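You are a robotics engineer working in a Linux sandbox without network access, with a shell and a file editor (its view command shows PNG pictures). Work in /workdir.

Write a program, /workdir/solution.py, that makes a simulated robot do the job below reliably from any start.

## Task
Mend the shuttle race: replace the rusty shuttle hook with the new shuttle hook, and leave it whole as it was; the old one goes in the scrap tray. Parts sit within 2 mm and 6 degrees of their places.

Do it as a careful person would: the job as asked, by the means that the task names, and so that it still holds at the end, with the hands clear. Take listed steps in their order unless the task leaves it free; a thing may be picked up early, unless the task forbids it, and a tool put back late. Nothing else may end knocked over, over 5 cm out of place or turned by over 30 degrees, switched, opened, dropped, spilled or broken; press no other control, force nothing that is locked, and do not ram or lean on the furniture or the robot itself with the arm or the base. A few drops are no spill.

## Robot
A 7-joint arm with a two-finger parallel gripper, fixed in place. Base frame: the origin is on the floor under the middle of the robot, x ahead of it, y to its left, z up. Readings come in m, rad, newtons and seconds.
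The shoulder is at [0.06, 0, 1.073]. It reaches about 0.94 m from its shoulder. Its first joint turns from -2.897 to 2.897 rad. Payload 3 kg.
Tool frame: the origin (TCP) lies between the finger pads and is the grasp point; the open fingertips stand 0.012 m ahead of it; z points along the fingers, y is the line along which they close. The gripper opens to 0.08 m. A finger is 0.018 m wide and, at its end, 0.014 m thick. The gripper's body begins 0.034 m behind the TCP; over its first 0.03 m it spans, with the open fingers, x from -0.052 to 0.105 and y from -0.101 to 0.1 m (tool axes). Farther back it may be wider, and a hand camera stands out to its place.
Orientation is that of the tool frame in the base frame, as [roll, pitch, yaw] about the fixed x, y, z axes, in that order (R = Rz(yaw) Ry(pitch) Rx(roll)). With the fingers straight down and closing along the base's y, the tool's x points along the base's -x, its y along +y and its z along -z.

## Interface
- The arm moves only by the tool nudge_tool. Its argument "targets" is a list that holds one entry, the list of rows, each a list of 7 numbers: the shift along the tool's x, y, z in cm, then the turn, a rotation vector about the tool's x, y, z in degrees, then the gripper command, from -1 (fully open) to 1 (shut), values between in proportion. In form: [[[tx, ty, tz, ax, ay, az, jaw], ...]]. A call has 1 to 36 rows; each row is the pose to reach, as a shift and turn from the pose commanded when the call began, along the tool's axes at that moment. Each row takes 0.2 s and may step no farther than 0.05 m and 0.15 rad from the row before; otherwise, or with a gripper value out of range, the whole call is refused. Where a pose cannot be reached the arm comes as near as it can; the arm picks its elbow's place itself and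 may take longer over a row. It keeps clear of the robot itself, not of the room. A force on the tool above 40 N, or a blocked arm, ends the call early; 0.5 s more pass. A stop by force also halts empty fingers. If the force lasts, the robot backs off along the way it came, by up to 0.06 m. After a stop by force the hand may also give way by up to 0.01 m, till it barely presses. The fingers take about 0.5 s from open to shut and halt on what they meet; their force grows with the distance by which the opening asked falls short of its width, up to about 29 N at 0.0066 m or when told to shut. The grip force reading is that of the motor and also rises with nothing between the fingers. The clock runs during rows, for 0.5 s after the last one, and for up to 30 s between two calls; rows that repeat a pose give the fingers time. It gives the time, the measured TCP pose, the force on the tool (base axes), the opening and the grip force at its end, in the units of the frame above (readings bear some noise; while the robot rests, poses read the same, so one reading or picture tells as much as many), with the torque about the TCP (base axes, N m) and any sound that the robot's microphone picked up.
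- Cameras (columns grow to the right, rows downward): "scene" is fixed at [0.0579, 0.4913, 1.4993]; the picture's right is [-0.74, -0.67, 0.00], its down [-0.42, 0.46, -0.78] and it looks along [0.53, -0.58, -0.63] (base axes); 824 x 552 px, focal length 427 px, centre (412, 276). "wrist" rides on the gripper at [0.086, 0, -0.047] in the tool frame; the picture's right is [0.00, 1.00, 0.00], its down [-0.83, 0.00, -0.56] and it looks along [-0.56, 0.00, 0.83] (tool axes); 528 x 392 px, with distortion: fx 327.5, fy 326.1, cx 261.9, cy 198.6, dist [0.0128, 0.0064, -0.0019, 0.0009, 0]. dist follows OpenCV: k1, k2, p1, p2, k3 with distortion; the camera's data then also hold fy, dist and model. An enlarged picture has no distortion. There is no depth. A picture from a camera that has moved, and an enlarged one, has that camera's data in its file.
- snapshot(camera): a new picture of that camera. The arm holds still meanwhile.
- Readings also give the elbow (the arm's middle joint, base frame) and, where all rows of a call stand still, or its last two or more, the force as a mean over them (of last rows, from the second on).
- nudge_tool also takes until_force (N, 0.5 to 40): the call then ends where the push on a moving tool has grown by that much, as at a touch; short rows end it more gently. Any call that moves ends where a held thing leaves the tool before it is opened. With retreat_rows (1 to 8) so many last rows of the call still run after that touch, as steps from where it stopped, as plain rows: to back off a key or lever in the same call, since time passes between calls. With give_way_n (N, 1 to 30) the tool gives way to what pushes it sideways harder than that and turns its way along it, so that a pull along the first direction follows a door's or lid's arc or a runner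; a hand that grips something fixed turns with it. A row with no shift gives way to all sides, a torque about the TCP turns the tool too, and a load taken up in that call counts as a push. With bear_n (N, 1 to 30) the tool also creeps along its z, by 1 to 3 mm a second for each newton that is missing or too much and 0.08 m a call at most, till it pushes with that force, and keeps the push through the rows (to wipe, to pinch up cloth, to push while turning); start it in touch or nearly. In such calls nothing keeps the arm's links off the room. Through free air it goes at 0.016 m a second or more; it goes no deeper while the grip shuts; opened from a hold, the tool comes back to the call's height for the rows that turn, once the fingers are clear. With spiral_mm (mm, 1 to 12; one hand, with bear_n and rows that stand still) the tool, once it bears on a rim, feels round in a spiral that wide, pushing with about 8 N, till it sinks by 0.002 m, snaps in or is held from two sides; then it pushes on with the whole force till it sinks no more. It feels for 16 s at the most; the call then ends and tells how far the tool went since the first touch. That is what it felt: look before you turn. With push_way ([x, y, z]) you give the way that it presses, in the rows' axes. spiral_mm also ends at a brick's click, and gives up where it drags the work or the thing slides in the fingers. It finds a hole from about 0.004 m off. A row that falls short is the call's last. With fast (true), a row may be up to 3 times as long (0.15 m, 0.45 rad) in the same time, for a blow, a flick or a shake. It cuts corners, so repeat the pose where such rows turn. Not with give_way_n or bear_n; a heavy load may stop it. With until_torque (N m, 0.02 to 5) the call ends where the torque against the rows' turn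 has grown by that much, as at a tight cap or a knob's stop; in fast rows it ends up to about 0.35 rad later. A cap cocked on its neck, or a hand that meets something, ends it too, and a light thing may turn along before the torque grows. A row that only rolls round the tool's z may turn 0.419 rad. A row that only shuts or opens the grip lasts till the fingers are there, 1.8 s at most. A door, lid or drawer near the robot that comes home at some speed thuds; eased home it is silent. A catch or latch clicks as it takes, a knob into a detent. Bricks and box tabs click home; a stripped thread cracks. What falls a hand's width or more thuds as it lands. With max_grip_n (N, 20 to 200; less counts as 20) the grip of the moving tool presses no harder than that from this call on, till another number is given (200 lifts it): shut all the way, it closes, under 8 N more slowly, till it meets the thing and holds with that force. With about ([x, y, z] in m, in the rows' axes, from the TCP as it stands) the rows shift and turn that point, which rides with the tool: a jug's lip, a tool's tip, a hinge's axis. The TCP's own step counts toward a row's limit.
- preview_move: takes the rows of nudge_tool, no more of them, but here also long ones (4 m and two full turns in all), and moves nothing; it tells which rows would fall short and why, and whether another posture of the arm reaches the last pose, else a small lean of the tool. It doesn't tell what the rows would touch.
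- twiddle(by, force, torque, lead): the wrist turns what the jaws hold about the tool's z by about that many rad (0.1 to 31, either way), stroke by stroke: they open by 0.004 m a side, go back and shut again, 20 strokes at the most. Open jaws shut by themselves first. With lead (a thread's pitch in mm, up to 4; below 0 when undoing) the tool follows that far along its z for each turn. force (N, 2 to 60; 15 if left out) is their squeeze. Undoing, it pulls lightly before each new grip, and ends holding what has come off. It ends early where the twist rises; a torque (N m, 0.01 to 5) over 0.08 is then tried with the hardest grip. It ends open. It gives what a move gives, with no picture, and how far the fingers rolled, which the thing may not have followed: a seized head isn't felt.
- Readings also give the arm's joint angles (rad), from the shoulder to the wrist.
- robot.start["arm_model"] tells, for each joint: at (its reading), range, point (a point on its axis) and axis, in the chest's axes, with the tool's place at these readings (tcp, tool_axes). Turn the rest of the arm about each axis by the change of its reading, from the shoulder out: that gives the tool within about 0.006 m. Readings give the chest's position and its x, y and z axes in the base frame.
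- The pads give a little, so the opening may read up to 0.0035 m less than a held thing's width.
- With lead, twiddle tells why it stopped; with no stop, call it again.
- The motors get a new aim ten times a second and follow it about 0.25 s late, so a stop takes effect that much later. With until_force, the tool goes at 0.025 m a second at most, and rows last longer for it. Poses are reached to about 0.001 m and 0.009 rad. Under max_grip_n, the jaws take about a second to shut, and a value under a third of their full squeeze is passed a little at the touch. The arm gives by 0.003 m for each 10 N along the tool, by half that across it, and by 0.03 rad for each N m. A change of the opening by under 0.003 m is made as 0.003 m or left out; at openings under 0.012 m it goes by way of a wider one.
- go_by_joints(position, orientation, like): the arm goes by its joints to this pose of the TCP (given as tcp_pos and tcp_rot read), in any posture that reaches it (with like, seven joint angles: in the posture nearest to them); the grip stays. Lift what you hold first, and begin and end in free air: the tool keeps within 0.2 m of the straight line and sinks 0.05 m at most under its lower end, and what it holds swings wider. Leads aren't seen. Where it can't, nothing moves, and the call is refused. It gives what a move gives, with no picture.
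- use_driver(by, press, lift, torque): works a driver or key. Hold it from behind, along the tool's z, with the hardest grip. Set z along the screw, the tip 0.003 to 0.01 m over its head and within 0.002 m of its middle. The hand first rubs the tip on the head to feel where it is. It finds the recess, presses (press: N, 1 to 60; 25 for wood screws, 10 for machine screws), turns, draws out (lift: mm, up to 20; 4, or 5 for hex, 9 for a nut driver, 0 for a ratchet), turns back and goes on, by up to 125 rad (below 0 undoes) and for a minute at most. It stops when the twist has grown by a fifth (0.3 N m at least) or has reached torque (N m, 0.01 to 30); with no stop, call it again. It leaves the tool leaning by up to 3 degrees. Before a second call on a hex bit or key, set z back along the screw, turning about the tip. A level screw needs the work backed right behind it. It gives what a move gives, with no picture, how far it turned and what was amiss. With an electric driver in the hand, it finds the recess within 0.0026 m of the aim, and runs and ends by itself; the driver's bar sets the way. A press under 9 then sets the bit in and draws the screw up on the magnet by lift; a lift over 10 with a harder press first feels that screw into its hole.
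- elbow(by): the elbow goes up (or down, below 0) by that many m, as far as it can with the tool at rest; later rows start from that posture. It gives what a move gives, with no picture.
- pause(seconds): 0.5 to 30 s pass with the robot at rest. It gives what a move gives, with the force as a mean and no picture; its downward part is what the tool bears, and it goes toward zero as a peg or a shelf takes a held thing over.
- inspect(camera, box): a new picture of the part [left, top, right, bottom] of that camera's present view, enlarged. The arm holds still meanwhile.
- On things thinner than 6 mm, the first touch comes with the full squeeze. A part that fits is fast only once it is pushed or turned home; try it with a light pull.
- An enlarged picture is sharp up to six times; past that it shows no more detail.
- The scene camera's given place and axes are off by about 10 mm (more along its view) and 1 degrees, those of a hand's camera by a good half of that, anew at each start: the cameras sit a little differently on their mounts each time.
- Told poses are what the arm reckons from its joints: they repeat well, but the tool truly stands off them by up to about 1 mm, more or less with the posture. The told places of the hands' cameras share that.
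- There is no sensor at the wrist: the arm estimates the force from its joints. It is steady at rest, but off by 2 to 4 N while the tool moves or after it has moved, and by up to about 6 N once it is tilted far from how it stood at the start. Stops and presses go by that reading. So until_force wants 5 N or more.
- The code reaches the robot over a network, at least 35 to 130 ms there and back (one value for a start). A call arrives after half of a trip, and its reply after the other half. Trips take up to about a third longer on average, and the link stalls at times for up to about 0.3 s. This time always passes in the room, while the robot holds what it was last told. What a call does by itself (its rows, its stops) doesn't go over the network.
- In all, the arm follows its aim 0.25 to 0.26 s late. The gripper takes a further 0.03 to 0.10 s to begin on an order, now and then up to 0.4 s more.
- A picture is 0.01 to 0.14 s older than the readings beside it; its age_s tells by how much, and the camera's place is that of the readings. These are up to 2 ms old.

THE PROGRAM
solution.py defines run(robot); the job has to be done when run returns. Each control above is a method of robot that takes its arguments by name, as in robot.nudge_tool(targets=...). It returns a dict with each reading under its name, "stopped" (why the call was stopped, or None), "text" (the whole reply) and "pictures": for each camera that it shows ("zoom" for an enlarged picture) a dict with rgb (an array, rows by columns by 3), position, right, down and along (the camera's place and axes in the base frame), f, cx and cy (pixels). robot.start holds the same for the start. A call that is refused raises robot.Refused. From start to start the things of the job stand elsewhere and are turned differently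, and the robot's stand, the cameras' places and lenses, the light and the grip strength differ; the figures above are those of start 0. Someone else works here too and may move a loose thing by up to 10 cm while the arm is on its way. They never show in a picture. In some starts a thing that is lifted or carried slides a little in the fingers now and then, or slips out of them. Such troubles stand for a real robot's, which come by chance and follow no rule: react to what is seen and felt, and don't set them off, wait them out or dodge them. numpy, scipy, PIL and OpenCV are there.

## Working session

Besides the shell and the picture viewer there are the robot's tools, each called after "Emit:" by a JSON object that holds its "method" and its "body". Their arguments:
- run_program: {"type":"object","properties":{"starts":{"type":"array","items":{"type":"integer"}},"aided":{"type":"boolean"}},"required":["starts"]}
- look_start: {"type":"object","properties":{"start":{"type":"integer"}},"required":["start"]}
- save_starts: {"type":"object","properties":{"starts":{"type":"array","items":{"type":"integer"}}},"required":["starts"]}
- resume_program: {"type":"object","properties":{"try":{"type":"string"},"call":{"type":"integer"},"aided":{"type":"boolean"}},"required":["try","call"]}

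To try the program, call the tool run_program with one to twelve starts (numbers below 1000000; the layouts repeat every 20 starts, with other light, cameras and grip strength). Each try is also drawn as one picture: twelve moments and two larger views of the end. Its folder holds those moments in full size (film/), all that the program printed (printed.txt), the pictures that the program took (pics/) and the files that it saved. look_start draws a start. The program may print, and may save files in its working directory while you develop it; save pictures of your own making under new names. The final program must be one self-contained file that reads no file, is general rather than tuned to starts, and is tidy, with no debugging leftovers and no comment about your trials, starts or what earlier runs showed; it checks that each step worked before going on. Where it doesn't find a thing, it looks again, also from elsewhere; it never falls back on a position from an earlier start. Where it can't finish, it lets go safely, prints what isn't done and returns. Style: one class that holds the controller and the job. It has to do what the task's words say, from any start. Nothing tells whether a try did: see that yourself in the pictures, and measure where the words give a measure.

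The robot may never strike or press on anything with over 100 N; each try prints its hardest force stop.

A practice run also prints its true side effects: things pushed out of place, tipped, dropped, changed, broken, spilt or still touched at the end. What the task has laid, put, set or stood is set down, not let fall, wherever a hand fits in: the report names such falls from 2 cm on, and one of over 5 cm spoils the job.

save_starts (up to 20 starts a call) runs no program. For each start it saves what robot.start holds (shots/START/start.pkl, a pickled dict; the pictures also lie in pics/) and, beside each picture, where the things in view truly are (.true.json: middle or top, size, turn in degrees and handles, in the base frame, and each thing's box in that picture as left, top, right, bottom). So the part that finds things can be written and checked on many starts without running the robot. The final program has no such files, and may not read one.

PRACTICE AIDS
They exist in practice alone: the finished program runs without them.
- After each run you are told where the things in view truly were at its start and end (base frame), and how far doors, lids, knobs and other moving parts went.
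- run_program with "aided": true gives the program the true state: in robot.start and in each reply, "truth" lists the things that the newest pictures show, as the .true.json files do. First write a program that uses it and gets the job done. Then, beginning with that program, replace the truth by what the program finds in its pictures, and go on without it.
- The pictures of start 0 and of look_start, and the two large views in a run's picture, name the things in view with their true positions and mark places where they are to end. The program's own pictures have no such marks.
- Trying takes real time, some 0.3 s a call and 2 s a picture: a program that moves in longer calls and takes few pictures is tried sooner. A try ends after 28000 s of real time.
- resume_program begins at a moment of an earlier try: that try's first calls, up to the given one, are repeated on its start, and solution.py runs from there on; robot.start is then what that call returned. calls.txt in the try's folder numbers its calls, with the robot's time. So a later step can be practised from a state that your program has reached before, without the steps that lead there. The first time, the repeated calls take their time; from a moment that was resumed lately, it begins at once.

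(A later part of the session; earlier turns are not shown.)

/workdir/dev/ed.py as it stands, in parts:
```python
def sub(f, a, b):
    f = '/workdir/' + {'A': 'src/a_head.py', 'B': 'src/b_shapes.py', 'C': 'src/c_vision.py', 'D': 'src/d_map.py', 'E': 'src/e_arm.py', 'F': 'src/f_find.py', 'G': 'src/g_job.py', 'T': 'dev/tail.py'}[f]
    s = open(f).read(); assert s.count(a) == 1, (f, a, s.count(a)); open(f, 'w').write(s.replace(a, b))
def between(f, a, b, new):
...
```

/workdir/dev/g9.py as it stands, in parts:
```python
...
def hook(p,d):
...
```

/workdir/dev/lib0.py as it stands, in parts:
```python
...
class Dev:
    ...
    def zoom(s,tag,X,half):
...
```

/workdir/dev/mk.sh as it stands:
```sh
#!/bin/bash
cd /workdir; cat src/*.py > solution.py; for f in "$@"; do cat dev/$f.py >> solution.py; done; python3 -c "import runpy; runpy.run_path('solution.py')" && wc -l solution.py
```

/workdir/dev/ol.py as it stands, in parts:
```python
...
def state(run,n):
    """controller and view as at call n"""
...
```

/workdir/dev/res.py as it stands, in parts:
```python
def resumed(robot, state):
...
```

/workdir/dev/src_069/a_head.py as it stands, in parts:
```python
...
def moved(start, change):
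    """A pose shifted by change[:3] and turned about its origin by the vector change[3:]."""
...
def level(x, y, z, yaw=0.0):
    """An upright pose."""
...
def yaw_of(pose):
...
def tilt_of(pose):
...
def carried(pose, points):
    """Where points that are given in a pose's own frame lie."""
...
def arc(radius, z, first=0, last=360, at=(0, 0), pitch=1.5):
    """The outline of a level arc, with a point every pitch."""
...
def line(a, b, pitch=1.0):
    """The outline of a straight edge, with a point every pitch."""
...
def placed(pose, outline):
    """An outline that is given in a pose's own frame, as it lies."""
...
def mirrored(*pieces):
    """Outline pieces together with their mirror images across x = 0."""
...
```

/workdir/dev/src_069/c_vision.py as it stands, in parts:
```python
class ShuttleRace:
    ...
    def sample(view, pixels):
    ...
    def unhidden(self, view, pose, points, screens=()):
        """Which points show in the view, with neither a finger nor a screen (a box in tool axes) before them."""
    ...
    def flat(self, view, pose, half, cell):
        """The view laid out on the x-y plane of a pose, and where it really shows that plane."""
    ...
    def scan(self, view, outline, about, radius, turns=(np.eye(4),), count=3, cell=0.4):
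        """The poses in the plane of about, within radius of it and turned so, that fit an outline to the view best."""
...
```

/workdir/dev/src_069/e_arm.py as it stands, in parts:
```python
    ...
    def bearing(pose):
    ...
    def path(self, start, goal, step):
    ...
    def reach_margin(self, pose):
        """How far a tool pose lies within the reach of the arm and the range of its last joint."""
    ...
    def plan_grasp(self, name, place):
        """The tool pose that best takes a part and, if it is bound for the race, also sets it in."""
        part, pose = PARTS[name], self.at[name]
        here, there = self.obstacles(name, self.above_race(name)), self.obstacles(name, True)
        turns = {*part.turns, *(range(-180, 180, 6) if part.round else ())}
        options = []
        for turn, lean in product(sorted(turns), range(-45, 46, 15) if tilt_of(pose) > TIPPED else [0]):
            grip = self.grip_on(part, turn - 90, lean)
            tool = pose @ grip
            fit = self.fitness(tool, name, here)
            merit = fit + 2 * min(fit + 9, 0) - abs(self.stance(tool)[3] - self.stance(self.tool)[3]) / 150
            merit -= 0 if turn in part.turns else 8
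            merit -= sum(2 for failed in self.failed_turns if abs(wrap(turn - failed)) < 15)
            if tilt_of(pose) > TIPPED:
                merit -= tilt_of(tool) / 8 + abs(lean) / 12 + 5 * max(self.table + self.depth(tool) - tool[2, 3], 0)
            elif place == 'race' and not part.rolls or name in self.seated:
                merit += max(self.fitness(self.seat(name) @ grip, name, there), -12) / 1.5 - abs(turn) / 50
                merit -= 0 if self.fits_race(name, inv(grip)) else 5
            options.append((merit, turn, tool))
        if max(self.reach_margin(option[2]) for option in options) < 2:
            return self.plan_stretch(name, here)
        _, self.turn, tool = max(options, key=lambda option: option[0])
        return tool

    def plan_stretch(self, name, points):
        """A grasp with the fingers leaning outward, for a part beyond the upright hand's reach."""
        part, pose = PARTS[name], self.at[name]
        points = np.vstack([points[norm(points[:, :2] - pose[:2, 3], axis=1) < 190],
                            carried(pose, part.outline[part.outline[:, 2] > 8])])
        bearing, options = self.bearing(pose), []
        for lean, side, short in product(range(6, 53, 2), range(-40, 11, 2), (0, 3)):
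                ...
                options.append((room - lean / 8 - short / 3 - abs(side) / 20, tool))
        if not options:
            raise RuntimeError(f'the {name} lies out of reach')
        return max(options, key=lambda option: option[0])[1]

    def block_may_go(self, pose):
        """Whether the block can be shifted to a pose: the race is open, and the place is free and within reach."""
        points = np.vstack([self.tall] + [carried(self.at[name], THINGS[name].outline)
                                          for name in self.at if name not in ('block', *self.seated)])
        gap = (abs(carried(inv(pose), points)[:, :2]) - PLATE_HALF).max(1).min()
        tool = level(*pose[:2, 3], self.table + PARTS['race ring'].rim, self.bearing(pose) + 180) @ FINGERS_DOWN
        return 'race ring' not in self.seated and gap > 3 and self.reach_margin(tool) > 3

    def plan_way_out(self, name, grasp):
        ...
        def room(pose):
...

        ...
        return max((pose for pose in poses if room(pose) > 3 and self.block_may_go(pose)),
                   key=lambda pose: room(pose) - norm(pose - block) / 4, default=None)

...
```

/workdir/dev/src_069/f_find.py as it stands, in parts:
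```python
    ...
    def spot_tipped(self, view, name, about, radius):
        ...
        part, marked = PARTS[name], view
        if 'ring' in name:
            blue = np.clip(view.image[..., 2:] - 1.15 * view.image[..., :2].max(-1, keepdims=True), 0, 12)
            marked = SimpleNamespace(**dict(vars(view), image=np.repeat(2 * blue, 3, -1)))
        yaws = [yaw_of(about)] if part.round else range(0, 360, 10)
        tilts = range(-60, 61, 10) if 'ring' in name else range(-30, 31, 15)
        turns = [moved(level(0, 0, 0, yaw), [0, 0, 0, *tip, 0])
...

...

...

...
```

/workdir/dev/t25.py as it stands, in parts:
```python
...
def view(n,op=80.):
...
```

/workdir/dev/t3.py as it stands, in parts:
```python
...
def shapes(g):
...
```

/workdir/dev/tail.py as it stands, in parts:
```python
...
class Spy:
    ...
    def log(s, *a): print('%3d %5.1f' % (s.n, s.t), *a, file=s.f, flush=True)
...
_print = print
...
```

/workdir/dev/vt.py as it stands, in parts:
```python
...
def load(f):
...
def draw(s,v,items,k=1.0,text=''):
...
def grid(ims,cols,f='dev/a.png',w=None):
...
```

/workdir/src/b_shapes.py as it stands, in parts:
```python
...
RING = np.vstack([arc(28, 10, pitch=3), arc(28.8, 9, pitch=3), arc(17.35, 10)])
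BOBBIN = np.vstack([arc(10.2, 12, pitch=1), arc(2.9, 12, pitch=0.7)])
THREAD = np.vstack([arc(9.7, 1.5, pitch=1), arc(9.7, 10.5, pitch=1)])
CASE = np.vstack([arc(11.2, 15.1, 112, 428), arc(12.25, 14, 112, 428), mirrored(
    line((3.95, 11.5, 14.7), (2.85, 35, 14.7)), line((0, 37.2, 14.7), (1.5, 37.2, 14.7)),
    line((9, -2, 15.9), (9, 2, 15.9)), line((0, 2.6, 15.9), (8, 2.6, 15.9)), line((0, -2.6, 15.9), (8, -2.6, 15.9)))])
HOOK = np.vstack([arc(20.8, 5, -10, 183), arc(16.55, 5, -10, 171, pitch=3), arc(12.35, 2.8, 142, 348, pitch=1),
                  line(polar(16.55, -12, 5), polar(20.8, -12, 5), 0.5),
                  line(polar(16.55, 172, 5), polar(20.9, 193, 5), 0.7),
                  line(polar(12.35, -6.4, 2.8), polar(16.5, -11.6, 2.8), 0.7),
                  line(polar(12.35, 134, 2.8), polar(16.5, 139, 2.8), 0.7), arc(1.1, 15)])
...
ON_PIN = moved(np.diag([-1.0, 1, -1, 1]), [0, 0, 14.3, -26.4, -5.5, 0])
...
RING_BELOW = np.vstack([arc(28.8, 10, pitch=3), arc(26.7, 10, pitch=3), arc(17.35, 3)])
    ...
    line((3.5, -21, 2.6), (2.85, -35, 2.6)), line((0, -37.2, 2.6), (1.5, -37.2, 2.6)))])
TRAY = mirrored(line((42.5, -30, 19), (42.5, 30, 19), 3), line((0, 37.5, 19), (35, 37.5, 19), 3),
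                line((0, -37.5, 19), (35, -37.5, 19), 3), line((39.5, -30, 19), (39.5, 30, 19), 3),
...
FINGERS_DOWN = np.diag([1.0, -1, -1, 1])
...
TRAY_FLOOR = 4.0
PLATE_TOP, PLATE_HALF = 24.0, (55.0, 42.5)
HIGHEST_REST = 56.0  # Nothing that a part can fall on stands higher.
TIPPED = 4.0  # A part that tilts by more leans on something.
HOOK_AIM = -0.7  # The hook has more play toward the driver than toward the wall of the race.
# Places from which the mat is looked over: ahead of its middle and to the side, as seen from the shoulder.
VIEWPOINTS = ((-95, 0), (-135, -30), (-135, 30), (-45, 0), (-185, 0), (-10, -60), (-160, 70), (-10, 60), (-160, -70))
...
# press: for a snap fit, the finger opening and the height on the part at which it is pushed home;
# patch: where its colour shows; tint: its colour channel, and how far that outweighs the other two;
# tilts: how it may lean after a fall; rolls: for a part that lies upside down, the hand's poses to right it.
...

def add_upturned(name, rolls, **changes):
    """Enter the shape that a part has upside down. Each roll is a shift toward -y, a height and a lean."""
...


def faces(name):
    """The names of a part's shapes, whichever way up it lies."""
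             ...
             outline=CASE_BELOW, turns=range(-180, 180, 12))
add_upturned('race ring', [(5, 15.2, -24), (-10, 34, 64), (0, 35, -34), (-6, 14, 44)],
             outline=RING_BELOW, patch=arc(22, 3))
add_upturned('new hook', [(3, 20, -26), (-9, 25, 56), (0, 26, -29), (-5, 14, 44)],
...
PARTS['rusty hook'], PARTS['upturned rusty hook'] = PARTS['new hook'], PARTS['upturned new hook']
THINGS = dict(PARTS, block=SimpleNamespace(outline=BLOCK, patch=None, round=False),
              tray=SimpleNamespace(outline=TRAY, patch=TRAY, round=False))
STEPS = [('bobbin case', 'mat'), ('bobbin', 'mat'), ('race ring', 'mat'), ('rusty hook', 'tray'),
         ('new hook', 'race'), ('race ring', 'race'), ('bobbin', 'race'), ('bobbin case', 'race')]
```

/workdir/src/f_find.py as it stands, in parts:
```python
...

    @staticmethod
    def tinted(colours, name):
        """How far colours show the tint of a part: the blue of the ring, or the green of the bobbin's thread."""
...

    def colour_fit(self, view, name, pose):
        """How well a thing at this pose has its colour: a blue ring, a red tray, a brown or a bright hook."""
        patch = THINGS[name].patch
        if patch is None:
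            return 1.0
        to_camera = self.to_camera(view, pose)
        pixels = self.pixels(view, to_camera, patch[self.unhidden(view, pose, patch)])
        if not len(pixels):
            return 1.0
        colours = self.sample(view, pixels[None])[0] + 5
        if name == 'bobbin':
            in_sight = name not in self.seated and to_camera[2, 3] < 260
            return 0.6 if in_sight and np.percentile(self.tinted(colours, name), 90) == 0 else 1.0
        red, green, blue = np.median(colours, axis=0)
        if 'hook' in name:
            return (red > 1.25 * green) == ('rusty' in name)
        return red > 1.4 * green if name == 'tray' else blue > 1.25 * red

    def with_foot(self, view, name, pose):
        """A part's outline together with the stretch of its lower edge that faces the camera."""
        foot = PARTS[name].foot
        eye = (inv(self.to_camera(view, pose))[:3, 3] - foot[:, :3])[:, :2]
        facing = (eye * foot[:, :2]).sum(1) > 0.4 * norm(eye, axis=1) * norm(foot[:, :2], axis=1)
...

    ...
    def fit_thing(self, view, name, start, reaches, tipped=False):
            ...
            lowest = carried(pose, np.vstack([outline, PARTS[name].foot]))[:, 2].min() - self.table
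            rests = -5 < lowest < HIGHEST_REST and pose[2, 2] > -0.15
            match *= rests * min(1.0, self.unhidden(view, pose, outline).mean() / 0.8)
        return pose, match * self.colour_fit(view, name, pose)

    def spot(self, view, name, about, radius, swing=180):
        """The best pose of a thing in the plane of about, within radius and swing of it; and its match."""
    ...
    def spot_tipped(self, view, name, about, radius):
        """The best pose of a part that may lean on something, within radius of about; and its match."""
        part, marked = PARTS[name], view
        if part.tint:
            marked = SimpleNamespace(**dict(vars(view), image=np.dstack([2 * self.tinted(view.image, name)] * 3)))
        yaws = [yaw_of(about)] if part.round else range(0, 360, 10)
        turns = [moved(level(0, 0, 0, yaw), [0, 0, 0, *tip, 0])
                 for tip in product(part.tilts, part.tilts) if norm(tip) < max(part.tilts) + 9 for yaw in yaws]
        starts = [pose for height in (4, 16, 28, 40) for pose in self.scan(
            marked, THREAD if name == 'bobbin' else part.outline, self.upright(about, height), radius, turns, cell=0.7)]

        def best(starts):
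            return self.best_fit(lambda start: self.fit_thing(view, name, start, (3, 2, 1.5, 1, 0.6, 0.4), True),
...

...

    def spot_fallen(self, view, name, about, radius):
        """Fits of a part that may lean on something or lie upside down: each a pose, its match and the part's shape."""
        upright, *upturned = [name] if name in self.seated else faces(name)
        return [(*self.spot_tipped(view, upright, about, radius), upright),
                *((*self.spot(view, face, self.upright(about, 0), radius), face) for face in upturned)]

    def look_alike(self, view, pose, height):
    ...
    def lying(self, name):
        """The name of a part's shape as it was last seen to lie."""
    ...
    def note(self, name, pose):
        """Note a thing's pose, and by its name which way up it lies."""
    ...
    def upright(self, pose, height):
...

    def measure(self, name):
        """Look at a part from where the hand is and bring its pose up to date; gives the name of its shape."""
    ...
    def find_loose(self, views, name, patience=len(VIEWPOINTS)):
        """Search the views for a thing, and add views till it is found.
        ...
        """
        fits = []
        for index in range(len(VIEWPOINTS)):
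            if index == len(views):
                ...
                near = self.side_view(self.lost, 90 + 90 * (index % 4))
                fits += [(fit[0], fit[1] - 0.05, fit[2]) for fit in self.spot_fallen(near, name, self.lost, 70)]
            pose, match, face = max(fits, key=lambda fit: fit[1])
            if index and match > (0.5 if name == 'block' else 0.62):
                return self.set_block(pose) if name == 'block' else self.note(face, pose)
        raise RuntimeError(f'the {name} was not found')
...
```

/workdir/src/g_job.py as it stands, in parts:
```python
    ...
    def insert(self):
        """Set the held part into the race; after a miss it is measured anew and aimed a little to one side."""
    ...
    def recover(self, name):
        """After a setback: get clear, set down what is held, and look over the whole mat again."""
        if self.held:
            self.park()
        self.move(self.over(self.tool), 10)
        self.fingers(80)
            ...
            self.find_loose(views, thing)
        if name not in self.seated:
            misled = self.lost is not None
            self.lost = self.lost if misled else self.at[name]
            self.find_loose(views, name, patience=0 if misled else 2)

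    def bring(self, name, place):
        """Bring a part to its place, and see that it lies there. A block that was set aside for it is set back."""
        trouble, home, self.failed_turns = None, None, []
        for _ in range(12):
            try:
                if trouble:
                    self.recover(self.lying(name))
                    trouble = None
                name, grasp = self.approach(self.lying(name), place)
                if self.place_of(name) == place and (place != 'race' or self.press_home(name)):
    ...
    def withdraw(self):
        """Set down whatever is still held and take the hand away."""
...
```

```bash
cd /workdir; python3 - <<'E'
import sys; sys.path.insert(0,'dev')
from ed import *
between(F,"    @staticmethod\n    def tinted(","    def with_foot",'''    def colour_fit(self, view, name, pose):
        """How well a thing at this pose has its colour: a blue ring, a red tray, a brown or a bright hook.

        A loose bobbin that is seen from nearby should show some of its green thread.
        """
        patch = THINGS[name].patch
        if patch is None:
            return 1.0
        to_camera = self.to_camera(view, pose)
        pixels = self.pixels(view, to_camera, patch[self.unhidden(view, pose, patch)])
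        if not len(pixels):
            return 1.0
        colours = self.sample(view, pixels[None])[0] + 5
        if 'bobbin' in name:
            shows = np.mean(colours[:, 1] > 1.35 * colours[:, ::2].max(1)) > 0.1
            return 1.0 if shows or name in self.seated or to_camera[2, 3] > 260 else 0.6
        red, green, blue = np.median(colours, axis=0)
        if 'hook' in name:
            return (red > 1.25 * green) == ('rusty' in name)
        return red > 1.4 * green if name == 'tray' else blue > 1.25 * red

''')
sub(F,'''            rests = -5 < lowest < HIGHEST_REST and pose[2, 2] > -0.15
            match *= rests''','''            eye = inv(self.to_camera(view, pose))[:3, 3]
            plausible = -5 < lowest < HIGHEST_REST and pose[2, 2] > 0.3 and eye[2] > 0.25 * norm(eye)
            match *= plausible''')
sub(F,'''        if part.tint:
            marked = SimpleNamespace(**dict(vars(view), image=np.dstack([2 * self.tinted(view.image, name)] * 3)))
''','''        if 'ring' in name:
            blue = np.clip(view.image[..., 2:] - 1.15 * view.image[..., :2].max(-1, keepdims=True), 0, 12)
            marked = SimpleNamespace(**dict(vars(view), image=np.repeat(2 * blue, 3, -1)))
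        sight = inv(self.to_camera(view, level(*about[:2, 3], self.table)))[:3, 3]
''')
sub(F,'''for yaw in yaws]
        starts = [pose for height in (4, 16, 28, 40) for pose in self.scan(
            marked, THREAD if name == 'bobbin' else part.outline, self.upright(about, height), radius, turns, cell=0.7)]
''','''for yaw in yaws]
        turns = [turn for turn in turns if turn[:3, 2] @ sight > 0.3 * norm(sight)]
        starts = [pose for height in (4, 16, 28, 40) for pose in self.scan(
            marked, part.outline, level(*about[:2, 3], self.table + height), radius, turns, cell=0.7)]
''')
sub(F,'''        upright, *upturned = [name] if name in self.seated else faces(name)
        return [(*self.spot_tipped(view, upright, about, radius), upright),
                *((*self.spot(view, face, self.upright(about, 0), radius), face) for face in upturned)]
''','''        shapes = [name] if name in self.seated else faces(name)
        return [*((*self.spot_tipped(view, face, about, radius), face) for face in shapes if PARTS[face].tilts),
                *((*self.spot(view, face, self.upright(about, 0), radius), face) for face in shapes[1:])]
''')
sub(B,"THREAD = np.vstack([arc(9.7, 1.5, pitch=1), arc(9.7, 10.5, pitch=1)])\n","")
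sub(B,"TRAY = mirrored(",'''ON_SIDE = moved(np.eye(4), [0, 6, 10.2, 90, 0, 0])
BOBBIN_SIDE = placed(ON_SIDE, np.vstack([arc(radius, z, -10, 190, pitch=1)
                                         for radius, z in ((10.2, 0), (9.7, 1.2), (9.7, 10.8), (10.2, 12))]))
TRAY = mirrored(''')
between(B,"# patch: where its colour shows","def add_upturned",'''# patch: where its colour shows; tilts: how it may lean after a fall;
# rolls: for a part that lies upside down or on its side, the hand's poses to right it.
PARTS = {
    'bobbin case': SimpleNamespace(
        outline=CASE, foot=arc(12.25, 0.5), patch=None, round=False,
        seat=38, rim=51, grip=19, width=23.8, gape=40, press=(8, 15.9),
        turns=(12, -12, 36, -36, 168, -168, 144, -144), tilts=range(-30, 31, 15), rolls=[]),
    'bobbin': SimpleNamespace(
        outline=BOBBIN, foot=arc(10.2, 0.5), patch=np.vstack([arc(9.5, 4), arc(9.5, 8)]), round=True,
        seat=38, rim=51, grip=19, width=19.2, gape=36, press=None,
        turns=range(-162, 180, 36), tilts=range(-60, 61, 10), rolls=[]),
    'race ring': SimpleNamespace(
        outline=RING, foot=arc(28.8, 0.3, pitch=3), patch=arc(23, 10), round=True,
        seat=34, rim=41, grip=13.5, width=56.8, gape=74, press=(38, 10),
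        turns=range(-170, 180, 20), tilts=range(-60, 61, 10), rolls=[]),
    'new hook': SimpleNamespace(
        outline=HOOK, foot=np.vstack([arc(12.35, 0.3, 150, 340), arc(20.8, 0.3, -10, 183)]), patch=arc(8, 2.8),
        round=False, seat=36, rim=41, grip=19, width=3.6, gape=18, press=None,
        turns=range(-180, 180, 10), tilts=range(-30, 31, 15), rolls=[]),
}


''')
sub(B,'''             outline=RING_BELOW, patch=arc(22, 3))''','''             outline=RING_BELOW, patch=arc(22, 3), tilts=())''')
sub(B,'''add_upturned('race ring',''','''add_upturned('bobbin', [(0, 16, -24), (-5, 17, 56)],
             outline=BOBBIN_SIDE, foot=arc(0.1, 0), patch=placed(ON_SIDE, arc(9.5, 6, 0, 180)), round=False,
             grip=16, turns=(0, 180), tilts=())
add_upturned('race ring',''')
E
cat > dev/u7.py <<'E'
from ol import *
ims=[]
for run,name,ns,lost in (('072_start405','bobbin',(282,287,292,295),(183,717)),('072_start406','bobbin',(62,69,71),(10,767)),('072_start404','bobbin',(63,),(173,784)),('072_start404','rusty hook',(124,129,134,140),(115,640))):
    for n in ns:
        s,v=state(run,n); t0=time.time()
        fits=s.spot_fallen(v,name,level(*lost,s.table),70); t=v.truth.get('green bobbin' if name=='bobbin' else 'rusty shuttle hook')
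        p,m,face=max(fits,key=lambda f:f[1])
        print(run,n,face,p[:3,3],'y%.0f t%.0f m %.2f'%(yaw_of(p),tilt_of(p),m),np.array([f[1] for f in fits]),t and (t['centre'],t['tilt']),'%.1fs'%(time.time()-t0))
        ims.append(draw(s,v,[(p,s.with_foot(v,face,p))],text='%s %d %.2f'%(run,n,m)))
grid(ims,4,w=1700)
E
cd dev; python3 u7.py
```

```text
072_start405 282 upturned bobbin [209.56 701.93 771.44] y115 t0 m 0.67 [0.38 0.67] ([0.212, 0.701, 0.787], 90) 2.0s
072_start405 287 bobbin [121.31 654.58 812.54] y5 t24 m 0.37 [0.37 0.2 ] ([0.212, 0.701, 0.787], 90) 2.0s
072_start405 292 upturned bobbin [215.23 700.91 771.46] y113 t0 m 0.60 [0.41 0.6 ] ([0.212, 0.701, 0.787], 90) 2.1s
072_start405 295 upturned bobbin [210.85 698.93 771.47] y-52 t0 m 0.45 [0.36 0.45] ([0.212, 0.701, 0.787], 90) 2.1s
072_start406 62 bobbin [  9.72 767.02 824.83] y-13 t57 m 0.93 [0.93 0.2 ] ([0.014, 0.769, 0.827], 57) 2.2s
072_start406 69 bobbin [ 18.73 768.34 818.11] y2 t35 m 0.58 [0.58 0.52] ([0.014, 0.769, 0.827], 57) 2.1s
072_start406 71 bobbin [  9.61 767.63 824.9 ] y-26 t57 m 0.91 [0.91 0.31] ([0.014, 0.769, 0.827], 57) 2.1s
072_start404 63 bobbin [170.85 784.5  825.1 ] y5 t38 m 0.53 [0.53 0.2 ] ([0.173, 0.784, 0.828], 37) 2.0s
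072_start404 124 upturned rusty hook [ 90.53 613.89 796.81] y51 t27 m 0.93 [0.44 0.93 0.37] ([0.12, 0.621, 0.79], 132) 24.3s
072_start404 129 upturned rusty hook [121.75 612.26 797.91] y-156 t27 m 0.96 [0.37 0.96 0.16] ([0.12, 0.621, 0.79], 132) 24.3s
072_start404 134 upturned rusty hook [122.41 643.48 808.15] y-99 t26 m 0.98 [0.4  0.98 0.34] ([0.12, 0.621, 0.79], 132) 24.1s
072_start404 140 upturned rusty hook [113.18 651.2  806.3 ] y-9 t34 m 0.97 [0.   0.97 0.45] ([0.12, 0.621, 0.79], 132) 17.8s
```

View /workdir/dev/a.png

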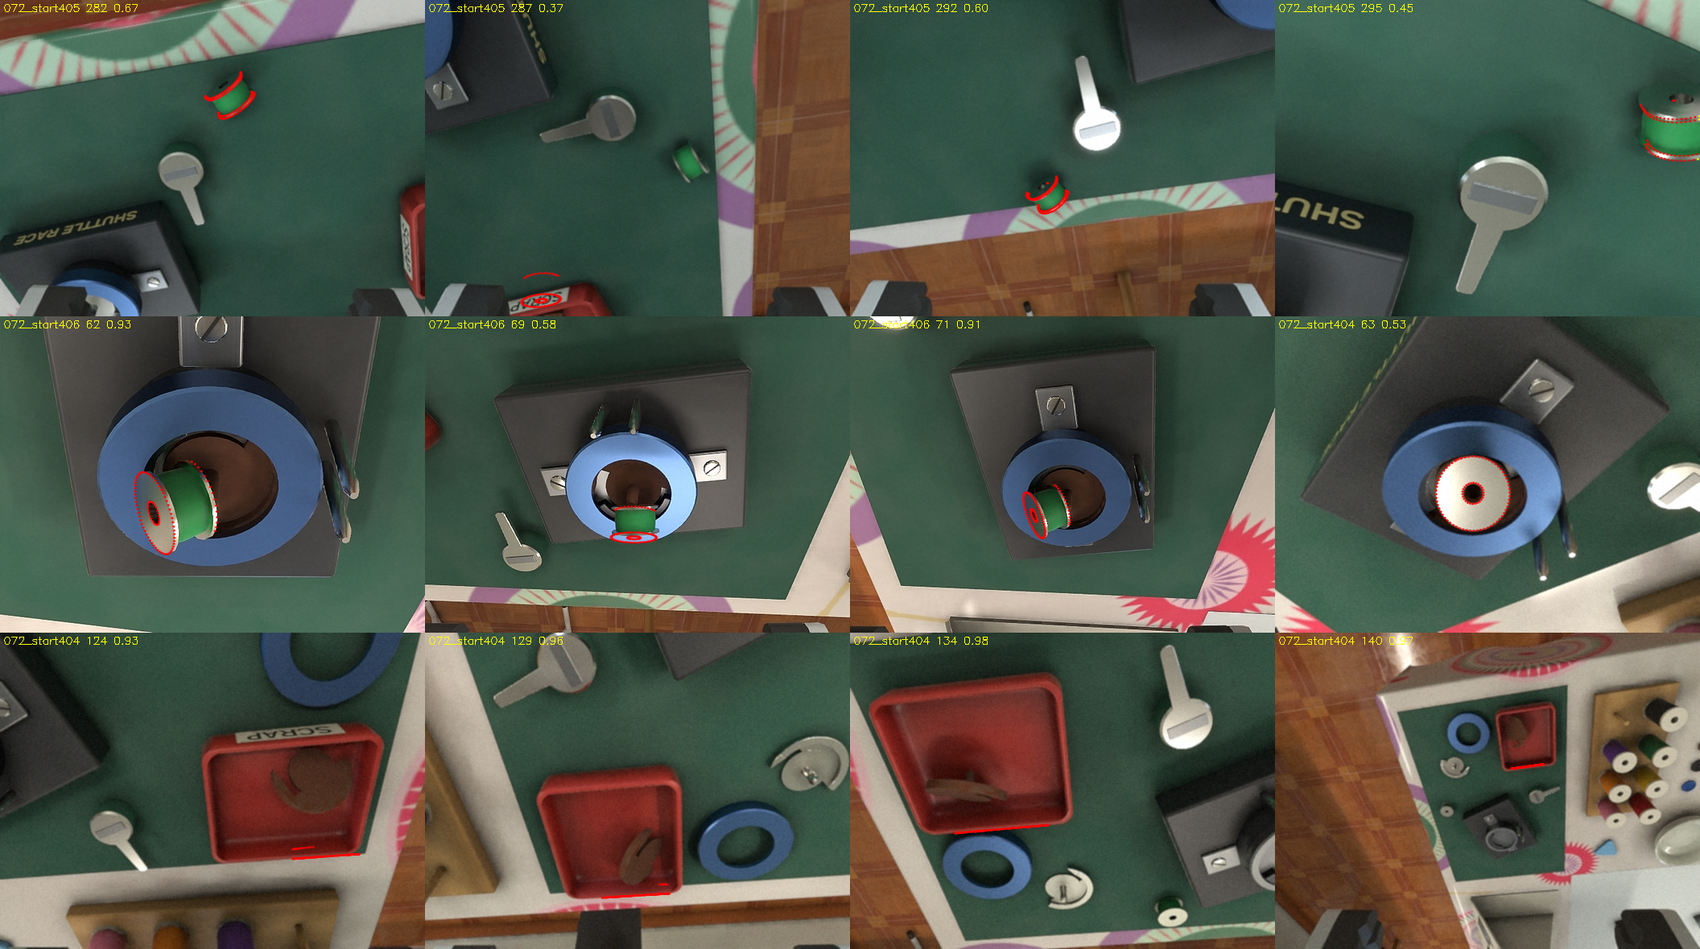

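```bash
cd /workdir; python3 - <<'E'
import sys; sys.path.insert(0,'dev')
from ed import *
sub(F,'''    def colour_fit(self, view, name, pose):''','''    def facing(self, view, name, pose):
        """The cosine of the angle between a part's axis and the line of sight."""
        eye = inv(self.to_camera(view, pose))[:3, 3]
        return eye @ AXES.get(name, (0, 0, 1)) / norm(eye)

    def colour_fit(self, view, name, pose):''')
sub(F,'''        A loose bobbin that is seen from nearby should''','''        A loose bobbin that is seen from nearby and from the side should''')
sub(F,'''            shows = np.mean(colours[:, 1] > 1.35 * colours[:, ::2].max(1)) > 0.1
            return 1.0 if shows or name in self.seated or to_camera[2, 3] > 260 else 0.6
''','''            hidden = name in self.seated or to_camera[2, 3] > 260 or self.facing(view, name, pose) > 0.95
            return 1.0 if hidden or np.mean(colours[:, 1] > 1.35 * colours[:, ::2].max(1)) > 0.1 else 0.6
''')
sub(F,'''            eye = inv(self.to_camera(view, pose))[:3, 3]
            plausible = -5 < lowest < HIGHEST_REST and pose[2, 2] > 0.3 and eye[2] > 0.25 * norm(eye)
''','''            plausible = -5 < lowest < HIGHEST_REST and pose[2, 2] > 0.3 and self.facing(view, name, pose) > 0.25
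''')
sub(F,'''        sight = inv(self.to_camera(view, level(*about[:2, 3], self.table)))[:3, 3]
''','')
sub(F,'''        turns = [turn for turn in turns if turn[:3, 2] @ sight > 0.3 * norm(sight)]
        starts = [pose for height in (4, 16, 28, 40) for pose in self.scan(
            marked, part.outline, level(*about[:2, 3], self.table + height), radius, turns, cell=0.7)]
''','''        ground = level(*about[:2, 3], self.table)
        turns = [turn for turn in turns if self.facing(view, name, ground @ turn) > 0.3]
        starts = [pose for height in (4, 16, 28, 40) for pose in self.scan(
            marked, part.outline, ground @ level(0, 0, height), radius, turns, cell=0.7)]
''')
sub(B,"THINGS = dict(","AXES = {'upturned bobbin': ON_SIDE[:3, 2], **dict.fromkeys(['upturned new hook', 'upturned rusty hook'], -ON_PIN[:3, 2])}\nTHINGS = dict(")
between(B,"BOBBIN_SIDE =","TRAY = mirrored(",'''BOBBIN_SIDE = np.vstack([placed(ON_SIDE, arc(10, z, 0, 180)) for z in (0, 1.2, 10.8, 12)]
                        + [mirrored(line((9.6, -4, 11), (9.6, 4, 11), 0.4))])
''')
E
cd dev; python3 u7.py
```

```text
072_start405 282 upturned bobbin [209.39 702.19 771.36] y114 t0 m 0.65 [0.38 0.65] ([0.212, 0.701, 0.787], 90) 2.2s
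072_start405 287 upturned bobbin [211.88 698.77 771.47] y116 t0 m 0.66 [0.54 0.66] ([0.212, 0.701, 0.787], 90) 2.2s
072_start405 292 bobbin [173.05 732.81 788.36] y-0 t7 m 0.60 [0.6 0.3] ([0.212, 0.701, 0.787], 90) 2.2s
072_start405 295 upturned bobbin [210.12 700.03 771.44] y-61 t0 m 0.74 [0.36 0.74] ([0.212, 0.701, 0.787], 90) 2.2s
072_start406 62 bobbin [  9.72 767.02 824.83] y-13 t57 m 0.93 [0.93 0.35] ([0.014, 0.769, 0.827], 57) 2.2s
072_start406 69 bobbin [ 18.73 768.34 818.11] y2 t35 m 0.58 [0.58 0.3 ] ([0.014, 0.769, 0.827], 57) 2.2s
072_start406 71 bobbin [  9.61 767.63 824.9 ] y-26 t57 m 0.91 [0.91 0.27] ([0.014, 0.769, 0.827], 57) 2.3s
072_start404 63 bobbin [170.85 784.5  825.1 ] y5 t38 m 0.88 [0.88 0.22] ([0.173, 0.784, 0.828], 37) 2.2s
072_start404 124 upturned rusty hook [160.16 622.4  793.18] y93 t31 m 0.51 [0.44 0.51 0.37] ([0.12, 0.621, 0.79], 132) 23.6s
072_start404 129 upturned rusty hook [ 98.93 692.73 801.09] y137 t37 m 0.43 [0.37 0.43 0.16] ([0.12, 0.621, 0.79], 132) 24.0s
072_start404 134 rusty hook [133.31 654.83 792.18] y-78 t27 m 0.40 [0.4  0.37 0.34] ([0.12, 0.621, 0.79], 132) 22.7s
072_start404 140 upturned rusty hook [100.22 641.72 820.87] y18 t20 m 0.58 [0.   0.58 0.45] ([0.12, 0.621, 0.79], 132) 16.7s
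```

View /workdir/dev/a.png

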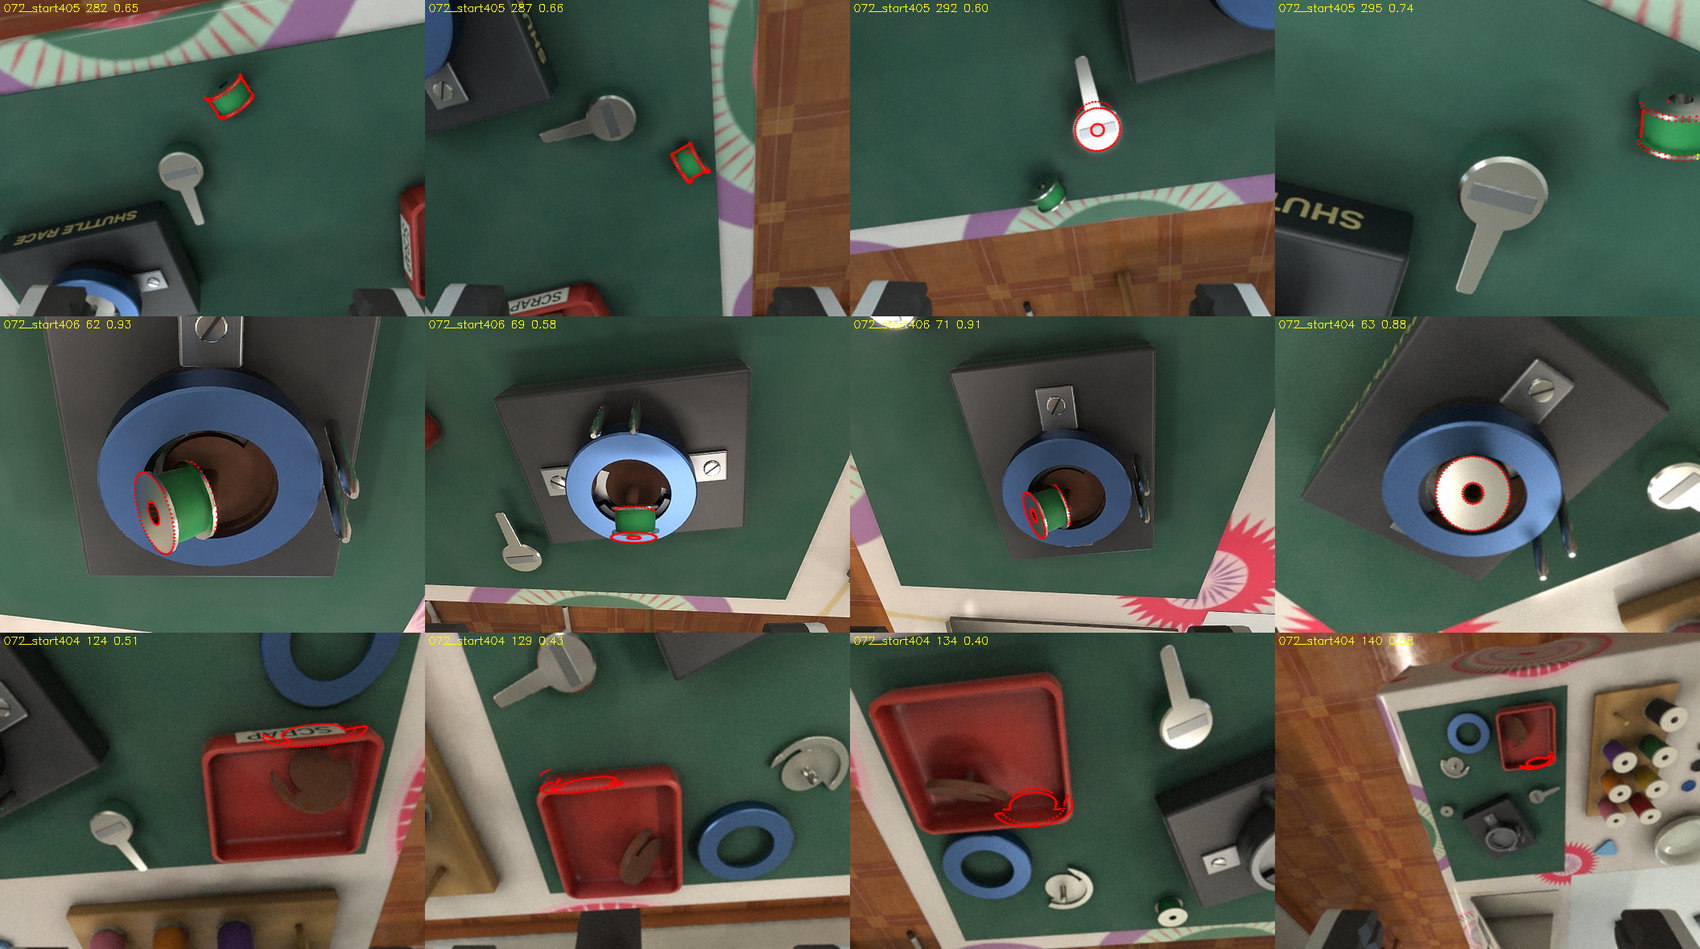

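```bash
cd /workdir; cat > dev/u6.py <<'E'
from ol import *
rows=[]
for run in sorted(glob.glob(W+'runs/0[4-7]*/meta.pkl')):
    name=run.split('/')[-2]
    try: m=pickle.load(open(run,'rb'))
    except Exception: continue
    if len(glob.glob(run[:-8]+'pics/*zoom.png'))!=len(m['meta']): continue
    for r in m['meta']:
        fits=[f for f in r['fits'] if f[0]=='rusty hook' and f[2]>0.5]
        if not fits or r['held'] or 'rusty hook' in r['seated']: continue
        s,v=state(name,r['n']); _,p,mm=fits[0]
        if norm((p-s.at['tray'])[:2,3])>15 or norm(s.to_camera(v,p)[:3,3])>220: continue
        def col(pose,P):
            P=P[s.unhidden(v,pose,P)]
            c=s.sample(v,s.pixels(v,s.to_camera(v,pose),P)[None])[0]+5; return c[:,0]/c[:,1], c
        h,hc=col(p,arc(8,2.8)); t,tc=col(p,arc(26,0))
        rows.append((name,mm,*np.percentile(h,[10,50,90]),*np.percentile(t,[5,50]),*np.median(hc,0),*np.median(tc,0)))
a=np.array([r[1:] for r in rows]); print(len(a)); print(np.percentile(a,[0,5,25,50,75,95,100],axis=0)); print(np.percentile(a[:,4]/a[:,3],[0,5,50]))
E
cd dev; python3 u6.py
```

```text
74
[[  0.63   1.37   1.39   1.42   1.44   1.72  75.84  49.76  35.27 108.32  41.63  34.49]
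 [  0.65   1.43   1.45   1.46   1.72   1.9   78.39  52.58  39.09 112.45  43.83  38.22]
 [  0.7    1.46   1.48   1.5    2.08   2.39  88.95  58.63  42.69 124.78  49.89  44.08]
 [  0.73   1.49   1.5    1.52   2.2    2.53  94.68  63.13  47.05 134.23  53.79  47.84]
 [  0.74   1.52   1.53   1.56   2.41   2.65 104.12  69.45  52.73 147.22  63.99  56.54]
 [  0.77   1.57   1.58   1.6    2.56   2.76 121.21  81.75  61.2  171.13  83.12  74.98]
 [  0.78   1.66   1.67   1.68   2.68   2.88 130.12  84.31  64.65 179.52  96.67  90.87]]
[0.95 1.11 1.46]
```

```bash
cd /workdir; cat > dev/u6.py <<'E'
from ol import *
rows=[]; ims=[]
def area(s,v):
    image,shown,points=s.flat(v,s.at['tray']@level(0,0,12),40,1)
    r,g,b=np.moveaxis(image+5,-1,0)
    hue=(g-b)/np.maximum(r-b,1)
    rust=(r>1.25*g)&(hue>0.2)&shown&(abs(points[...,:2])<(37,32)).all(-1)
    rust=cv2.morphologyEx(rust.astype('u1'),cv2.MORPH_OPEN,np.ones((3,3),'u1'))
    return rust.sum(),image,rust,hue
for run in sorted(glob.glob(W+'runs/0[4-7]*/meta.pkl')):
    name=run.split('/')[-2]
    try: m=pickle.load(open(run,'rb'))
    except Exception: continue
    if len(glob.glob(run[:-8]+'pics/*zoom.png'))!=len(m['meta']) or not m['meta']: continue
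    empty=None
    if 'tray' not in m['meta'][-1]['at']: continue
    for r in m['meta']:
        if r['held']=='rusty hook' and r['fits'] and r['fits'][0][0]=='tray': pass
        fits=[f for f in r['fits'] if f[0]=='rusty hook' and f[2]>0.5]
        if not fits or r['held'] or 'rusty hook' in r['seated']: continue
        s,v=state(name,r['n']); _,p,mm=fits[0]
        if norm((p-s.at['tray'])[:2,3])>15 or norm(s.to_camera(v,p)[:3,3])>220: continue
        a,im,rust,hue=area(s,v)
        try:
            s0,v0=state(name,m['meta'][1]['n']); s0.lens=m['lens']; s0.at=s.at; e=area(s0,v0)
        except Exception: continue
        rows.append((name,a,e[0],np.median(hue[rust>0]) if a else 0,*np.percentile(e[3][12:-12,12:-12],[50,99])))
a=np.array([r[1:] for r in rows]); print(len(a)); print(np.percentile(a,[0,5,25,50,75,95,100],axis=0))
for n in (124,129,134,140,142):
    s,v=state('072_start404',n); print(n,area(s,v)[0])
E
cd dev; python3 u6.py
```

```text
74
[[834.     0.     0.28   0.02   0.03]
 [875.1    0.     0.3    0.04   0.06]
 [916.25   0.     0.31   0.06   0.08]
 [927.5    0.     0.32   0.07   0.08]
 [944.     0.     0.33   0.08   0.1 ]
 [962.7    0.     0.34   0.1    0.13]
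 [988.     0.     0.37   0.1    0.14]]
124 1129
129 753
134 458
140 804
142 1123
```

```bash
cd /workdir; python3 - <<'E'
import sys; sys.path.insert(0,'dev')
from ed import *
open('src/d_map.py','a').write('''
    @staticmethod
    def is_rusty(colours):
        red, green, blue = np.moveaxis(colours, -1, 0)
        return (red > 1.25 * green) & (green - blue > 0.2 * (red - blue))
''')
sub(F,'''            hidden = name in self.seated or to_camera[2, 3] > 260 or self.facing(view, name, pose) > 0.95
''','''            far = name == 'bobbin' and to_camera[2, 3] > 260
            hidden = far or name in self.seated or self.facing(view, name, pose) > 0.95
''')
sub(F,'''        red, green, blue = np.median(colours, axis=0)
        if 'hook' in name:
            return (red > 1.25 * green) == ('rusty' in name)
''','''        red, green, blue = colour = np.median(colours, axis=0)
        if 'hook' in name:
            return self.is_rusty(colour) if 'rusty' in name else red < 1.25 * green
''')
sub(F,'''            plausible = -5 < lowest < HIGHEST_REST and pose[2, 2] > 0.3 and self.facing(view, name, pose) > 0.25
            match *= plausible * min(1.0, self.unhidden(view, pose, outline).mean() / 0.8)
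''','''            facing = self.facing(view, name, pose)
            match *= -5 < lowest < HIGHEST_REST and pose[2, 2] > 0.3 and facing > 0.25
            match *= min(1.0, 0.5 + facing) * min(1.0, self.unhidden(view, pose, outline).mean() / 0.8)
''')
sub(F,'''    def measure(self, name):''','''    def shows_scrap(self, view):
        """Whether a view shows the rusty hook inside the scrap tray, however it lies there."""
        image, shown, points = self.flat(view, self.at['tray'] @ level(0, 0, 12), 40, 1)
        rust = self.is_rusty(image + 5) & shown & (abs(points[..., :2]) < (37, 32)).all(-1)
        return cv2.morphologyEx(rust.astype('u1'), cv2.MORPH_OPEN, np.ones((3, 3), 'u1')).sum() > 650

    def measure(self, name):''')
sub(F,'''        fits = []
        for index in range(len(VIEWPOINTS)):''','''        def merit(fit):
            astray = norm((fit[0] - self.lost)[:2, 3]) - 130 if name in PARTS and self.lost is not None else 0
            return fit[1] - max(astray, 0) / 500

        fits = []
        for index in range(len(VIEWPOINTS)):''')
sub(F,'''            pose, match, face = max(fits, key=lambda fit: fit[1])
            if index and match > (0.5 if name == 'block' else 0.62):
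''','''            pose, _, face = best = max(fits, key=merit)
            if index and merit(best) > (0.5 if name == 'block' else 0.62):
''')
sub(F,'''                fits += [(fit[0], fit[1] - 0.05, fit[2]) for fit in self.spot_fallen(near, name, self.lost, 70)]
''','''                fits += [(pose, match - 0.05 * (tilt_of(pose) > 1), face)
                         for pose, match, face in self.spot_fallen(near, name, self.lost, 70)]
''')
sub(E,'''            tool = pose @ grip
            fit =''','''            tool = pose @ grip
            if tool[2, 2] > -np.cos(np.radians(STEEPEST_GRASP)):
                continue
            fit =''')
sub(E,'''        if max(self.reach_margin(option[2]) for option in options) < 2:''','''        if not options:
            raise RuntimeError(f'the {name} leans too far to be taken')
        if max(self.reach_margin(option[2]) for option in options) < 2:''')
sub(B,"HOOK_AIM =","STEEPEST_GRASP = 50.0\nHOOK_AIM =")
sub(E,'''    def block_may_go(self, pose):
        """Whether the block can be shifted to a pose: the race is open, and the place is free and within reach."""
        points = np.vstack([self.tall] + [carried(self.at[name], THINGS[name].outline)
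                                          for name in self.at if name not in ('block', *self.seated)])
        gap = (abs(carried(inv(pose), points)[:, :2]) - PLATE_HALF).max(1).min()
        tool = level(*pose[:2, 3], self.table + PARTS['race ring'].rim, self.bearing(pose) + 180) @ FINGERS_DOWN
        return 'race ring' not in self.seated and gap > 3 and self.reach_margin(tool) > 3
''','''    def gap_round(self, pose):
        """How near the block, at a pose, comes to the other things."""
        points = np.vstack([self.tall] + [carried(self.at[name], THINGS[name].outline)
                                          for name in self.at if name not in ('block', *self.seated)])
        return (abs(carried(inv(pose), points)[:, :2]) - PLATE_HALF).max(1).min()

    def block_may_go(self, pose):
        """Whether the block can be shifted to a pose: the race is open, and the place is free and within reach."""
        tool = level(*pose[:2, 3], self.table + PARTS['race ring'].rim, self.bearing(pose) + 180) @ FINGERS_DOWN
        return 'race ring' not in self.seated and self.gap_round(pose) > 3 and self.reach_margin(tool) > 3
''')
sub(E,'''                   key=lambda pose: room(pose) - norm(pose - block) / 4, default=None)''','''                   key=lambda pose: room(pose) + min(self.gap_round(pose), 9) - norm(pose - block) / 4, default=None)''')
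sub(G,'''        """After a setback: get clear, set down what is held, and look over the whole mat again."""''','''        """After a setback: get clear, set down what is held, and look over the whole mat again.

        Tells whether the step is done after all, with the rusty hook in the scrap tray.
        """''')
sub(G,'''        if name not in self.seated:
            misled = self.lost is not None
            self.lost = self.lost if misled else self.at[name]
            self.find_loose(views, name, patience=0 if misled else 2)
''','''        if 'rusty' in name and any(map(self.shows_scrap, views)):
            self.note(name, self.at['tray'] @ level(0, 0, TRAY_FLOOR))
            self.lost = None
            return True
        if name not in self.seated:
            misled = self.lost is not None
            self.lost = self.lost if misled else self.at[name]
            self.find_loose(views, name, patience=0 if misled else 2)
        return False
''')
sub(G,'''                if trouble:
                    self.recover(self.lying(name))
                    trouble = None
''','''                if trouble and self.recover(self.lying(name)):
                    return
                trouble = None
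''')
sub(G,"for _ in range(12):","for _ in range(16):")
E
sed -n 125,160p runs/072_start400/log.txt >/dev/null; grep -E "SLIDE|BRING|PRINT" runs/072_start400/log.txt | head -16 | cut -c1-160; cat dev/e18.py dev/e19.py; cd dev; sed -i "s/,('072_start404','rusty hook',(124,129,134,140),(115,640))//" u7.py; python3 u7.py
```

```text
 23  26.5 BRING bobbin case mat
 36  46.7 PRINT DROP bobbin case 0.53 rel [-19.1 44.1 62.1 y0.1 t0.2] TRUE [663.8 437.6 770.0 y74.0 t52]
 36  46.7 PRINT Setback: dropped.
 64 109.8 BRING bobbin mat
 86 144.3 BRING race ring mat
100 160.4 PRINT DROP race ring 0.92 rel [43.4 82.2 63.2 y27.4 t0.3] TRUE [647.0 497.0 777.0 y100.0 t0]
100 160.4 PRINT Setback: dropped.
109 181.6 BRING rusty hook tray
134 212.0 BRING new hook race
136 215.1 SLIDE [715.4 441.3 775.8 y73.4 t0.0] -> [703.1 431.0 775.8 y73.4 t0.0]
148 232.8 PRINT Setback: the race block is not where it was.
186 297.3 PRINT Setback: the race block is not where it was.
242 363.6 PRINT Setback: the race block is not where it was.
270 407.8 PRINT Setback: the race block is not where it was.
300 454.6 PRINT Setback: the race block is not where it was.
327 500.8 PRINT Setback: the race block is not where it was.

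def run(robot):
    s = resumed(robot, '061_start5014/state168.pkl')
    try: s.recover('bobbin case'); s.bring('bobbin case', 'race'); s.withdraw()
    except Exception: s.log(traceback.format_exc()); _print(traceback.format_exc()[-400:])
    pickle.dump(dict(meta=s.meta, mat=s.mat, free=s.free, tall=s.tall, lens=s.lens, table=s.table), open('meta.pkl', 'wb'))

def run(robot):
    s = resumed(robot, '067_start5012/state46.pkl')
    s.at['bobbin case'] = s.tool @ inv(s.grip_on(PARTS['bobbin case'], -102, 0))
    s.log('AT', _xyz(s.tool), s.opening)
    try:
        s.recover('bobbin case')
        for step in STEPS: s.bring(*step)
        s.withdraw()
    except Exception: s.log(traceback.format_exc()); _print(traceback.format_exc()[-400:])
    pickle.dump(dict(meta=s.meta, mat=s.mat, free=s.free, tall=s.tall, lens=s.lens, table=s.table), open('meta.pkl', 'wb'))
072_start405 282 upturned bobbin [209.39 702.19 771.36] y114 t0 m 0.65 [0.38 0.65] ([0.212, 0.701, 0.787], 90) 2.3s
072_start405 287 upturned bobbin [211.88 698.77 771.47] y116 t0 m 0.66 [0.54 0.66] ([0.212, 0.701, 0.787], 90) 2.3s
072_start405 292 bobbin [173.05 732.81 788.36] y-0 t7 m 0.60 [0.6 0.3] ([0.212, 0.701, 0.787], 90) 2.3s
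072_start405 295 upturned bobbin [210.12 700.03 771.44] y-61 t0 m 0.74 [0.36 0.74] ([0.212, 0.701, 0.787], 90) 2.3s
072_start406 62 bobbin [  9.72 767.14 824.71] y-13 t57 m 0.87 [0.87 0.35] ([0.014, 0.769, 0.827], 57) 2.3s
072_start406 69 bobbin [ 22.27 768.21 814.1 ] y1 t34 m 0.46 [0.46 0.3 ] ([0.014, 0.769, 0.827], 57) 2.2s
072_start406 71 bobbin [  9.66 767.93 824.56] y-13 t57 m 0.78 [0.78 0.27] ([0.014, 0.769, 0.827], 57) 2.3s
072_start404 63 bobbin [170.85 784.5  825.1 ] y5 t38 m 0.88 [0.88 0.22] ([0.173, 0.784, 0.828], 37) 2.3s
```

```bash
cd /workdir; ls runs/072_start40[0456]/state*.pkl | tr '\n' ' '; cat > dev/e26.py <<'E'

CASES = [((184, 717), '072_start405/state258.pkl', 'bobbin', 6), ((10, 767), '072_start406/state42.pkl', 'bobbin', 1),
         ((110, 640), '072_start404/state102.pkl', 'rusty hook', 3), ((600, 400), '072_start400/state134.pkl', None, 4)]
def run(robot):
    _, state, name, step = min(CASES, key=lambda c: norm(1000 * np.array(robot.start['tcp_pos'][:2]) - c[0]))
    s = resumed(robot, state); s.log('STATE', state)
    try:
        done = False
        if name:
            s.at[name] = s.upright(s.tool, 62)
            if name in s.seated: s.seated.remove(name)
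            done = s.recover(name)
        for k in range(step + bool(done), min(step + 2, 8)): s.bring(*STEPS[k])
        s.withdraw()
    except Exception: s.log(traceback.format_exc()); _print(traceback.format_exc()[-400:])
    pickle.dump(dict(meta=s.meta, mat=s.mat, free=s.free, tall=s.tall, lens=s.lens, table=s.table), open('meta.pkl', 'wb'))
E
dev/mk.sh tail res e26; grep -E "^115 |^134 " runs/072_start404/log.txt runs/072_start400/log.txt | grep look
```

```text
runs/072_start400/state109.pkl runs/072_start400/state134.pkl runs/072_start400/state64.pkl runs/072_start400/state86.pkl runs/072_start404/state102.pkl runs/072_start404/state41.pkl runs/072_start404/state83.pkl runs/072_start405/state128.pkl runs/072_start405/state168.pkl runs/072_start405/state230.pkl runs/072_start405/state258.pkl runs/072_start405/state41.pkl runs/072_start405/state80.pkl runs/072_start406/state42.pkl 1529 solution.py
runs/072_start404/log.txt:115 157.3   look [124.8 671.5 859.0 y21.9 t0.4]
runs/072_start404/log.txt:134 229.5   look [126.2 672.9 898.7 y174.3 t0.5]
runs/072_start400/log.txt:134 212.0   look [641.1 324.2 860.8 y-16.8 t0.2]
```

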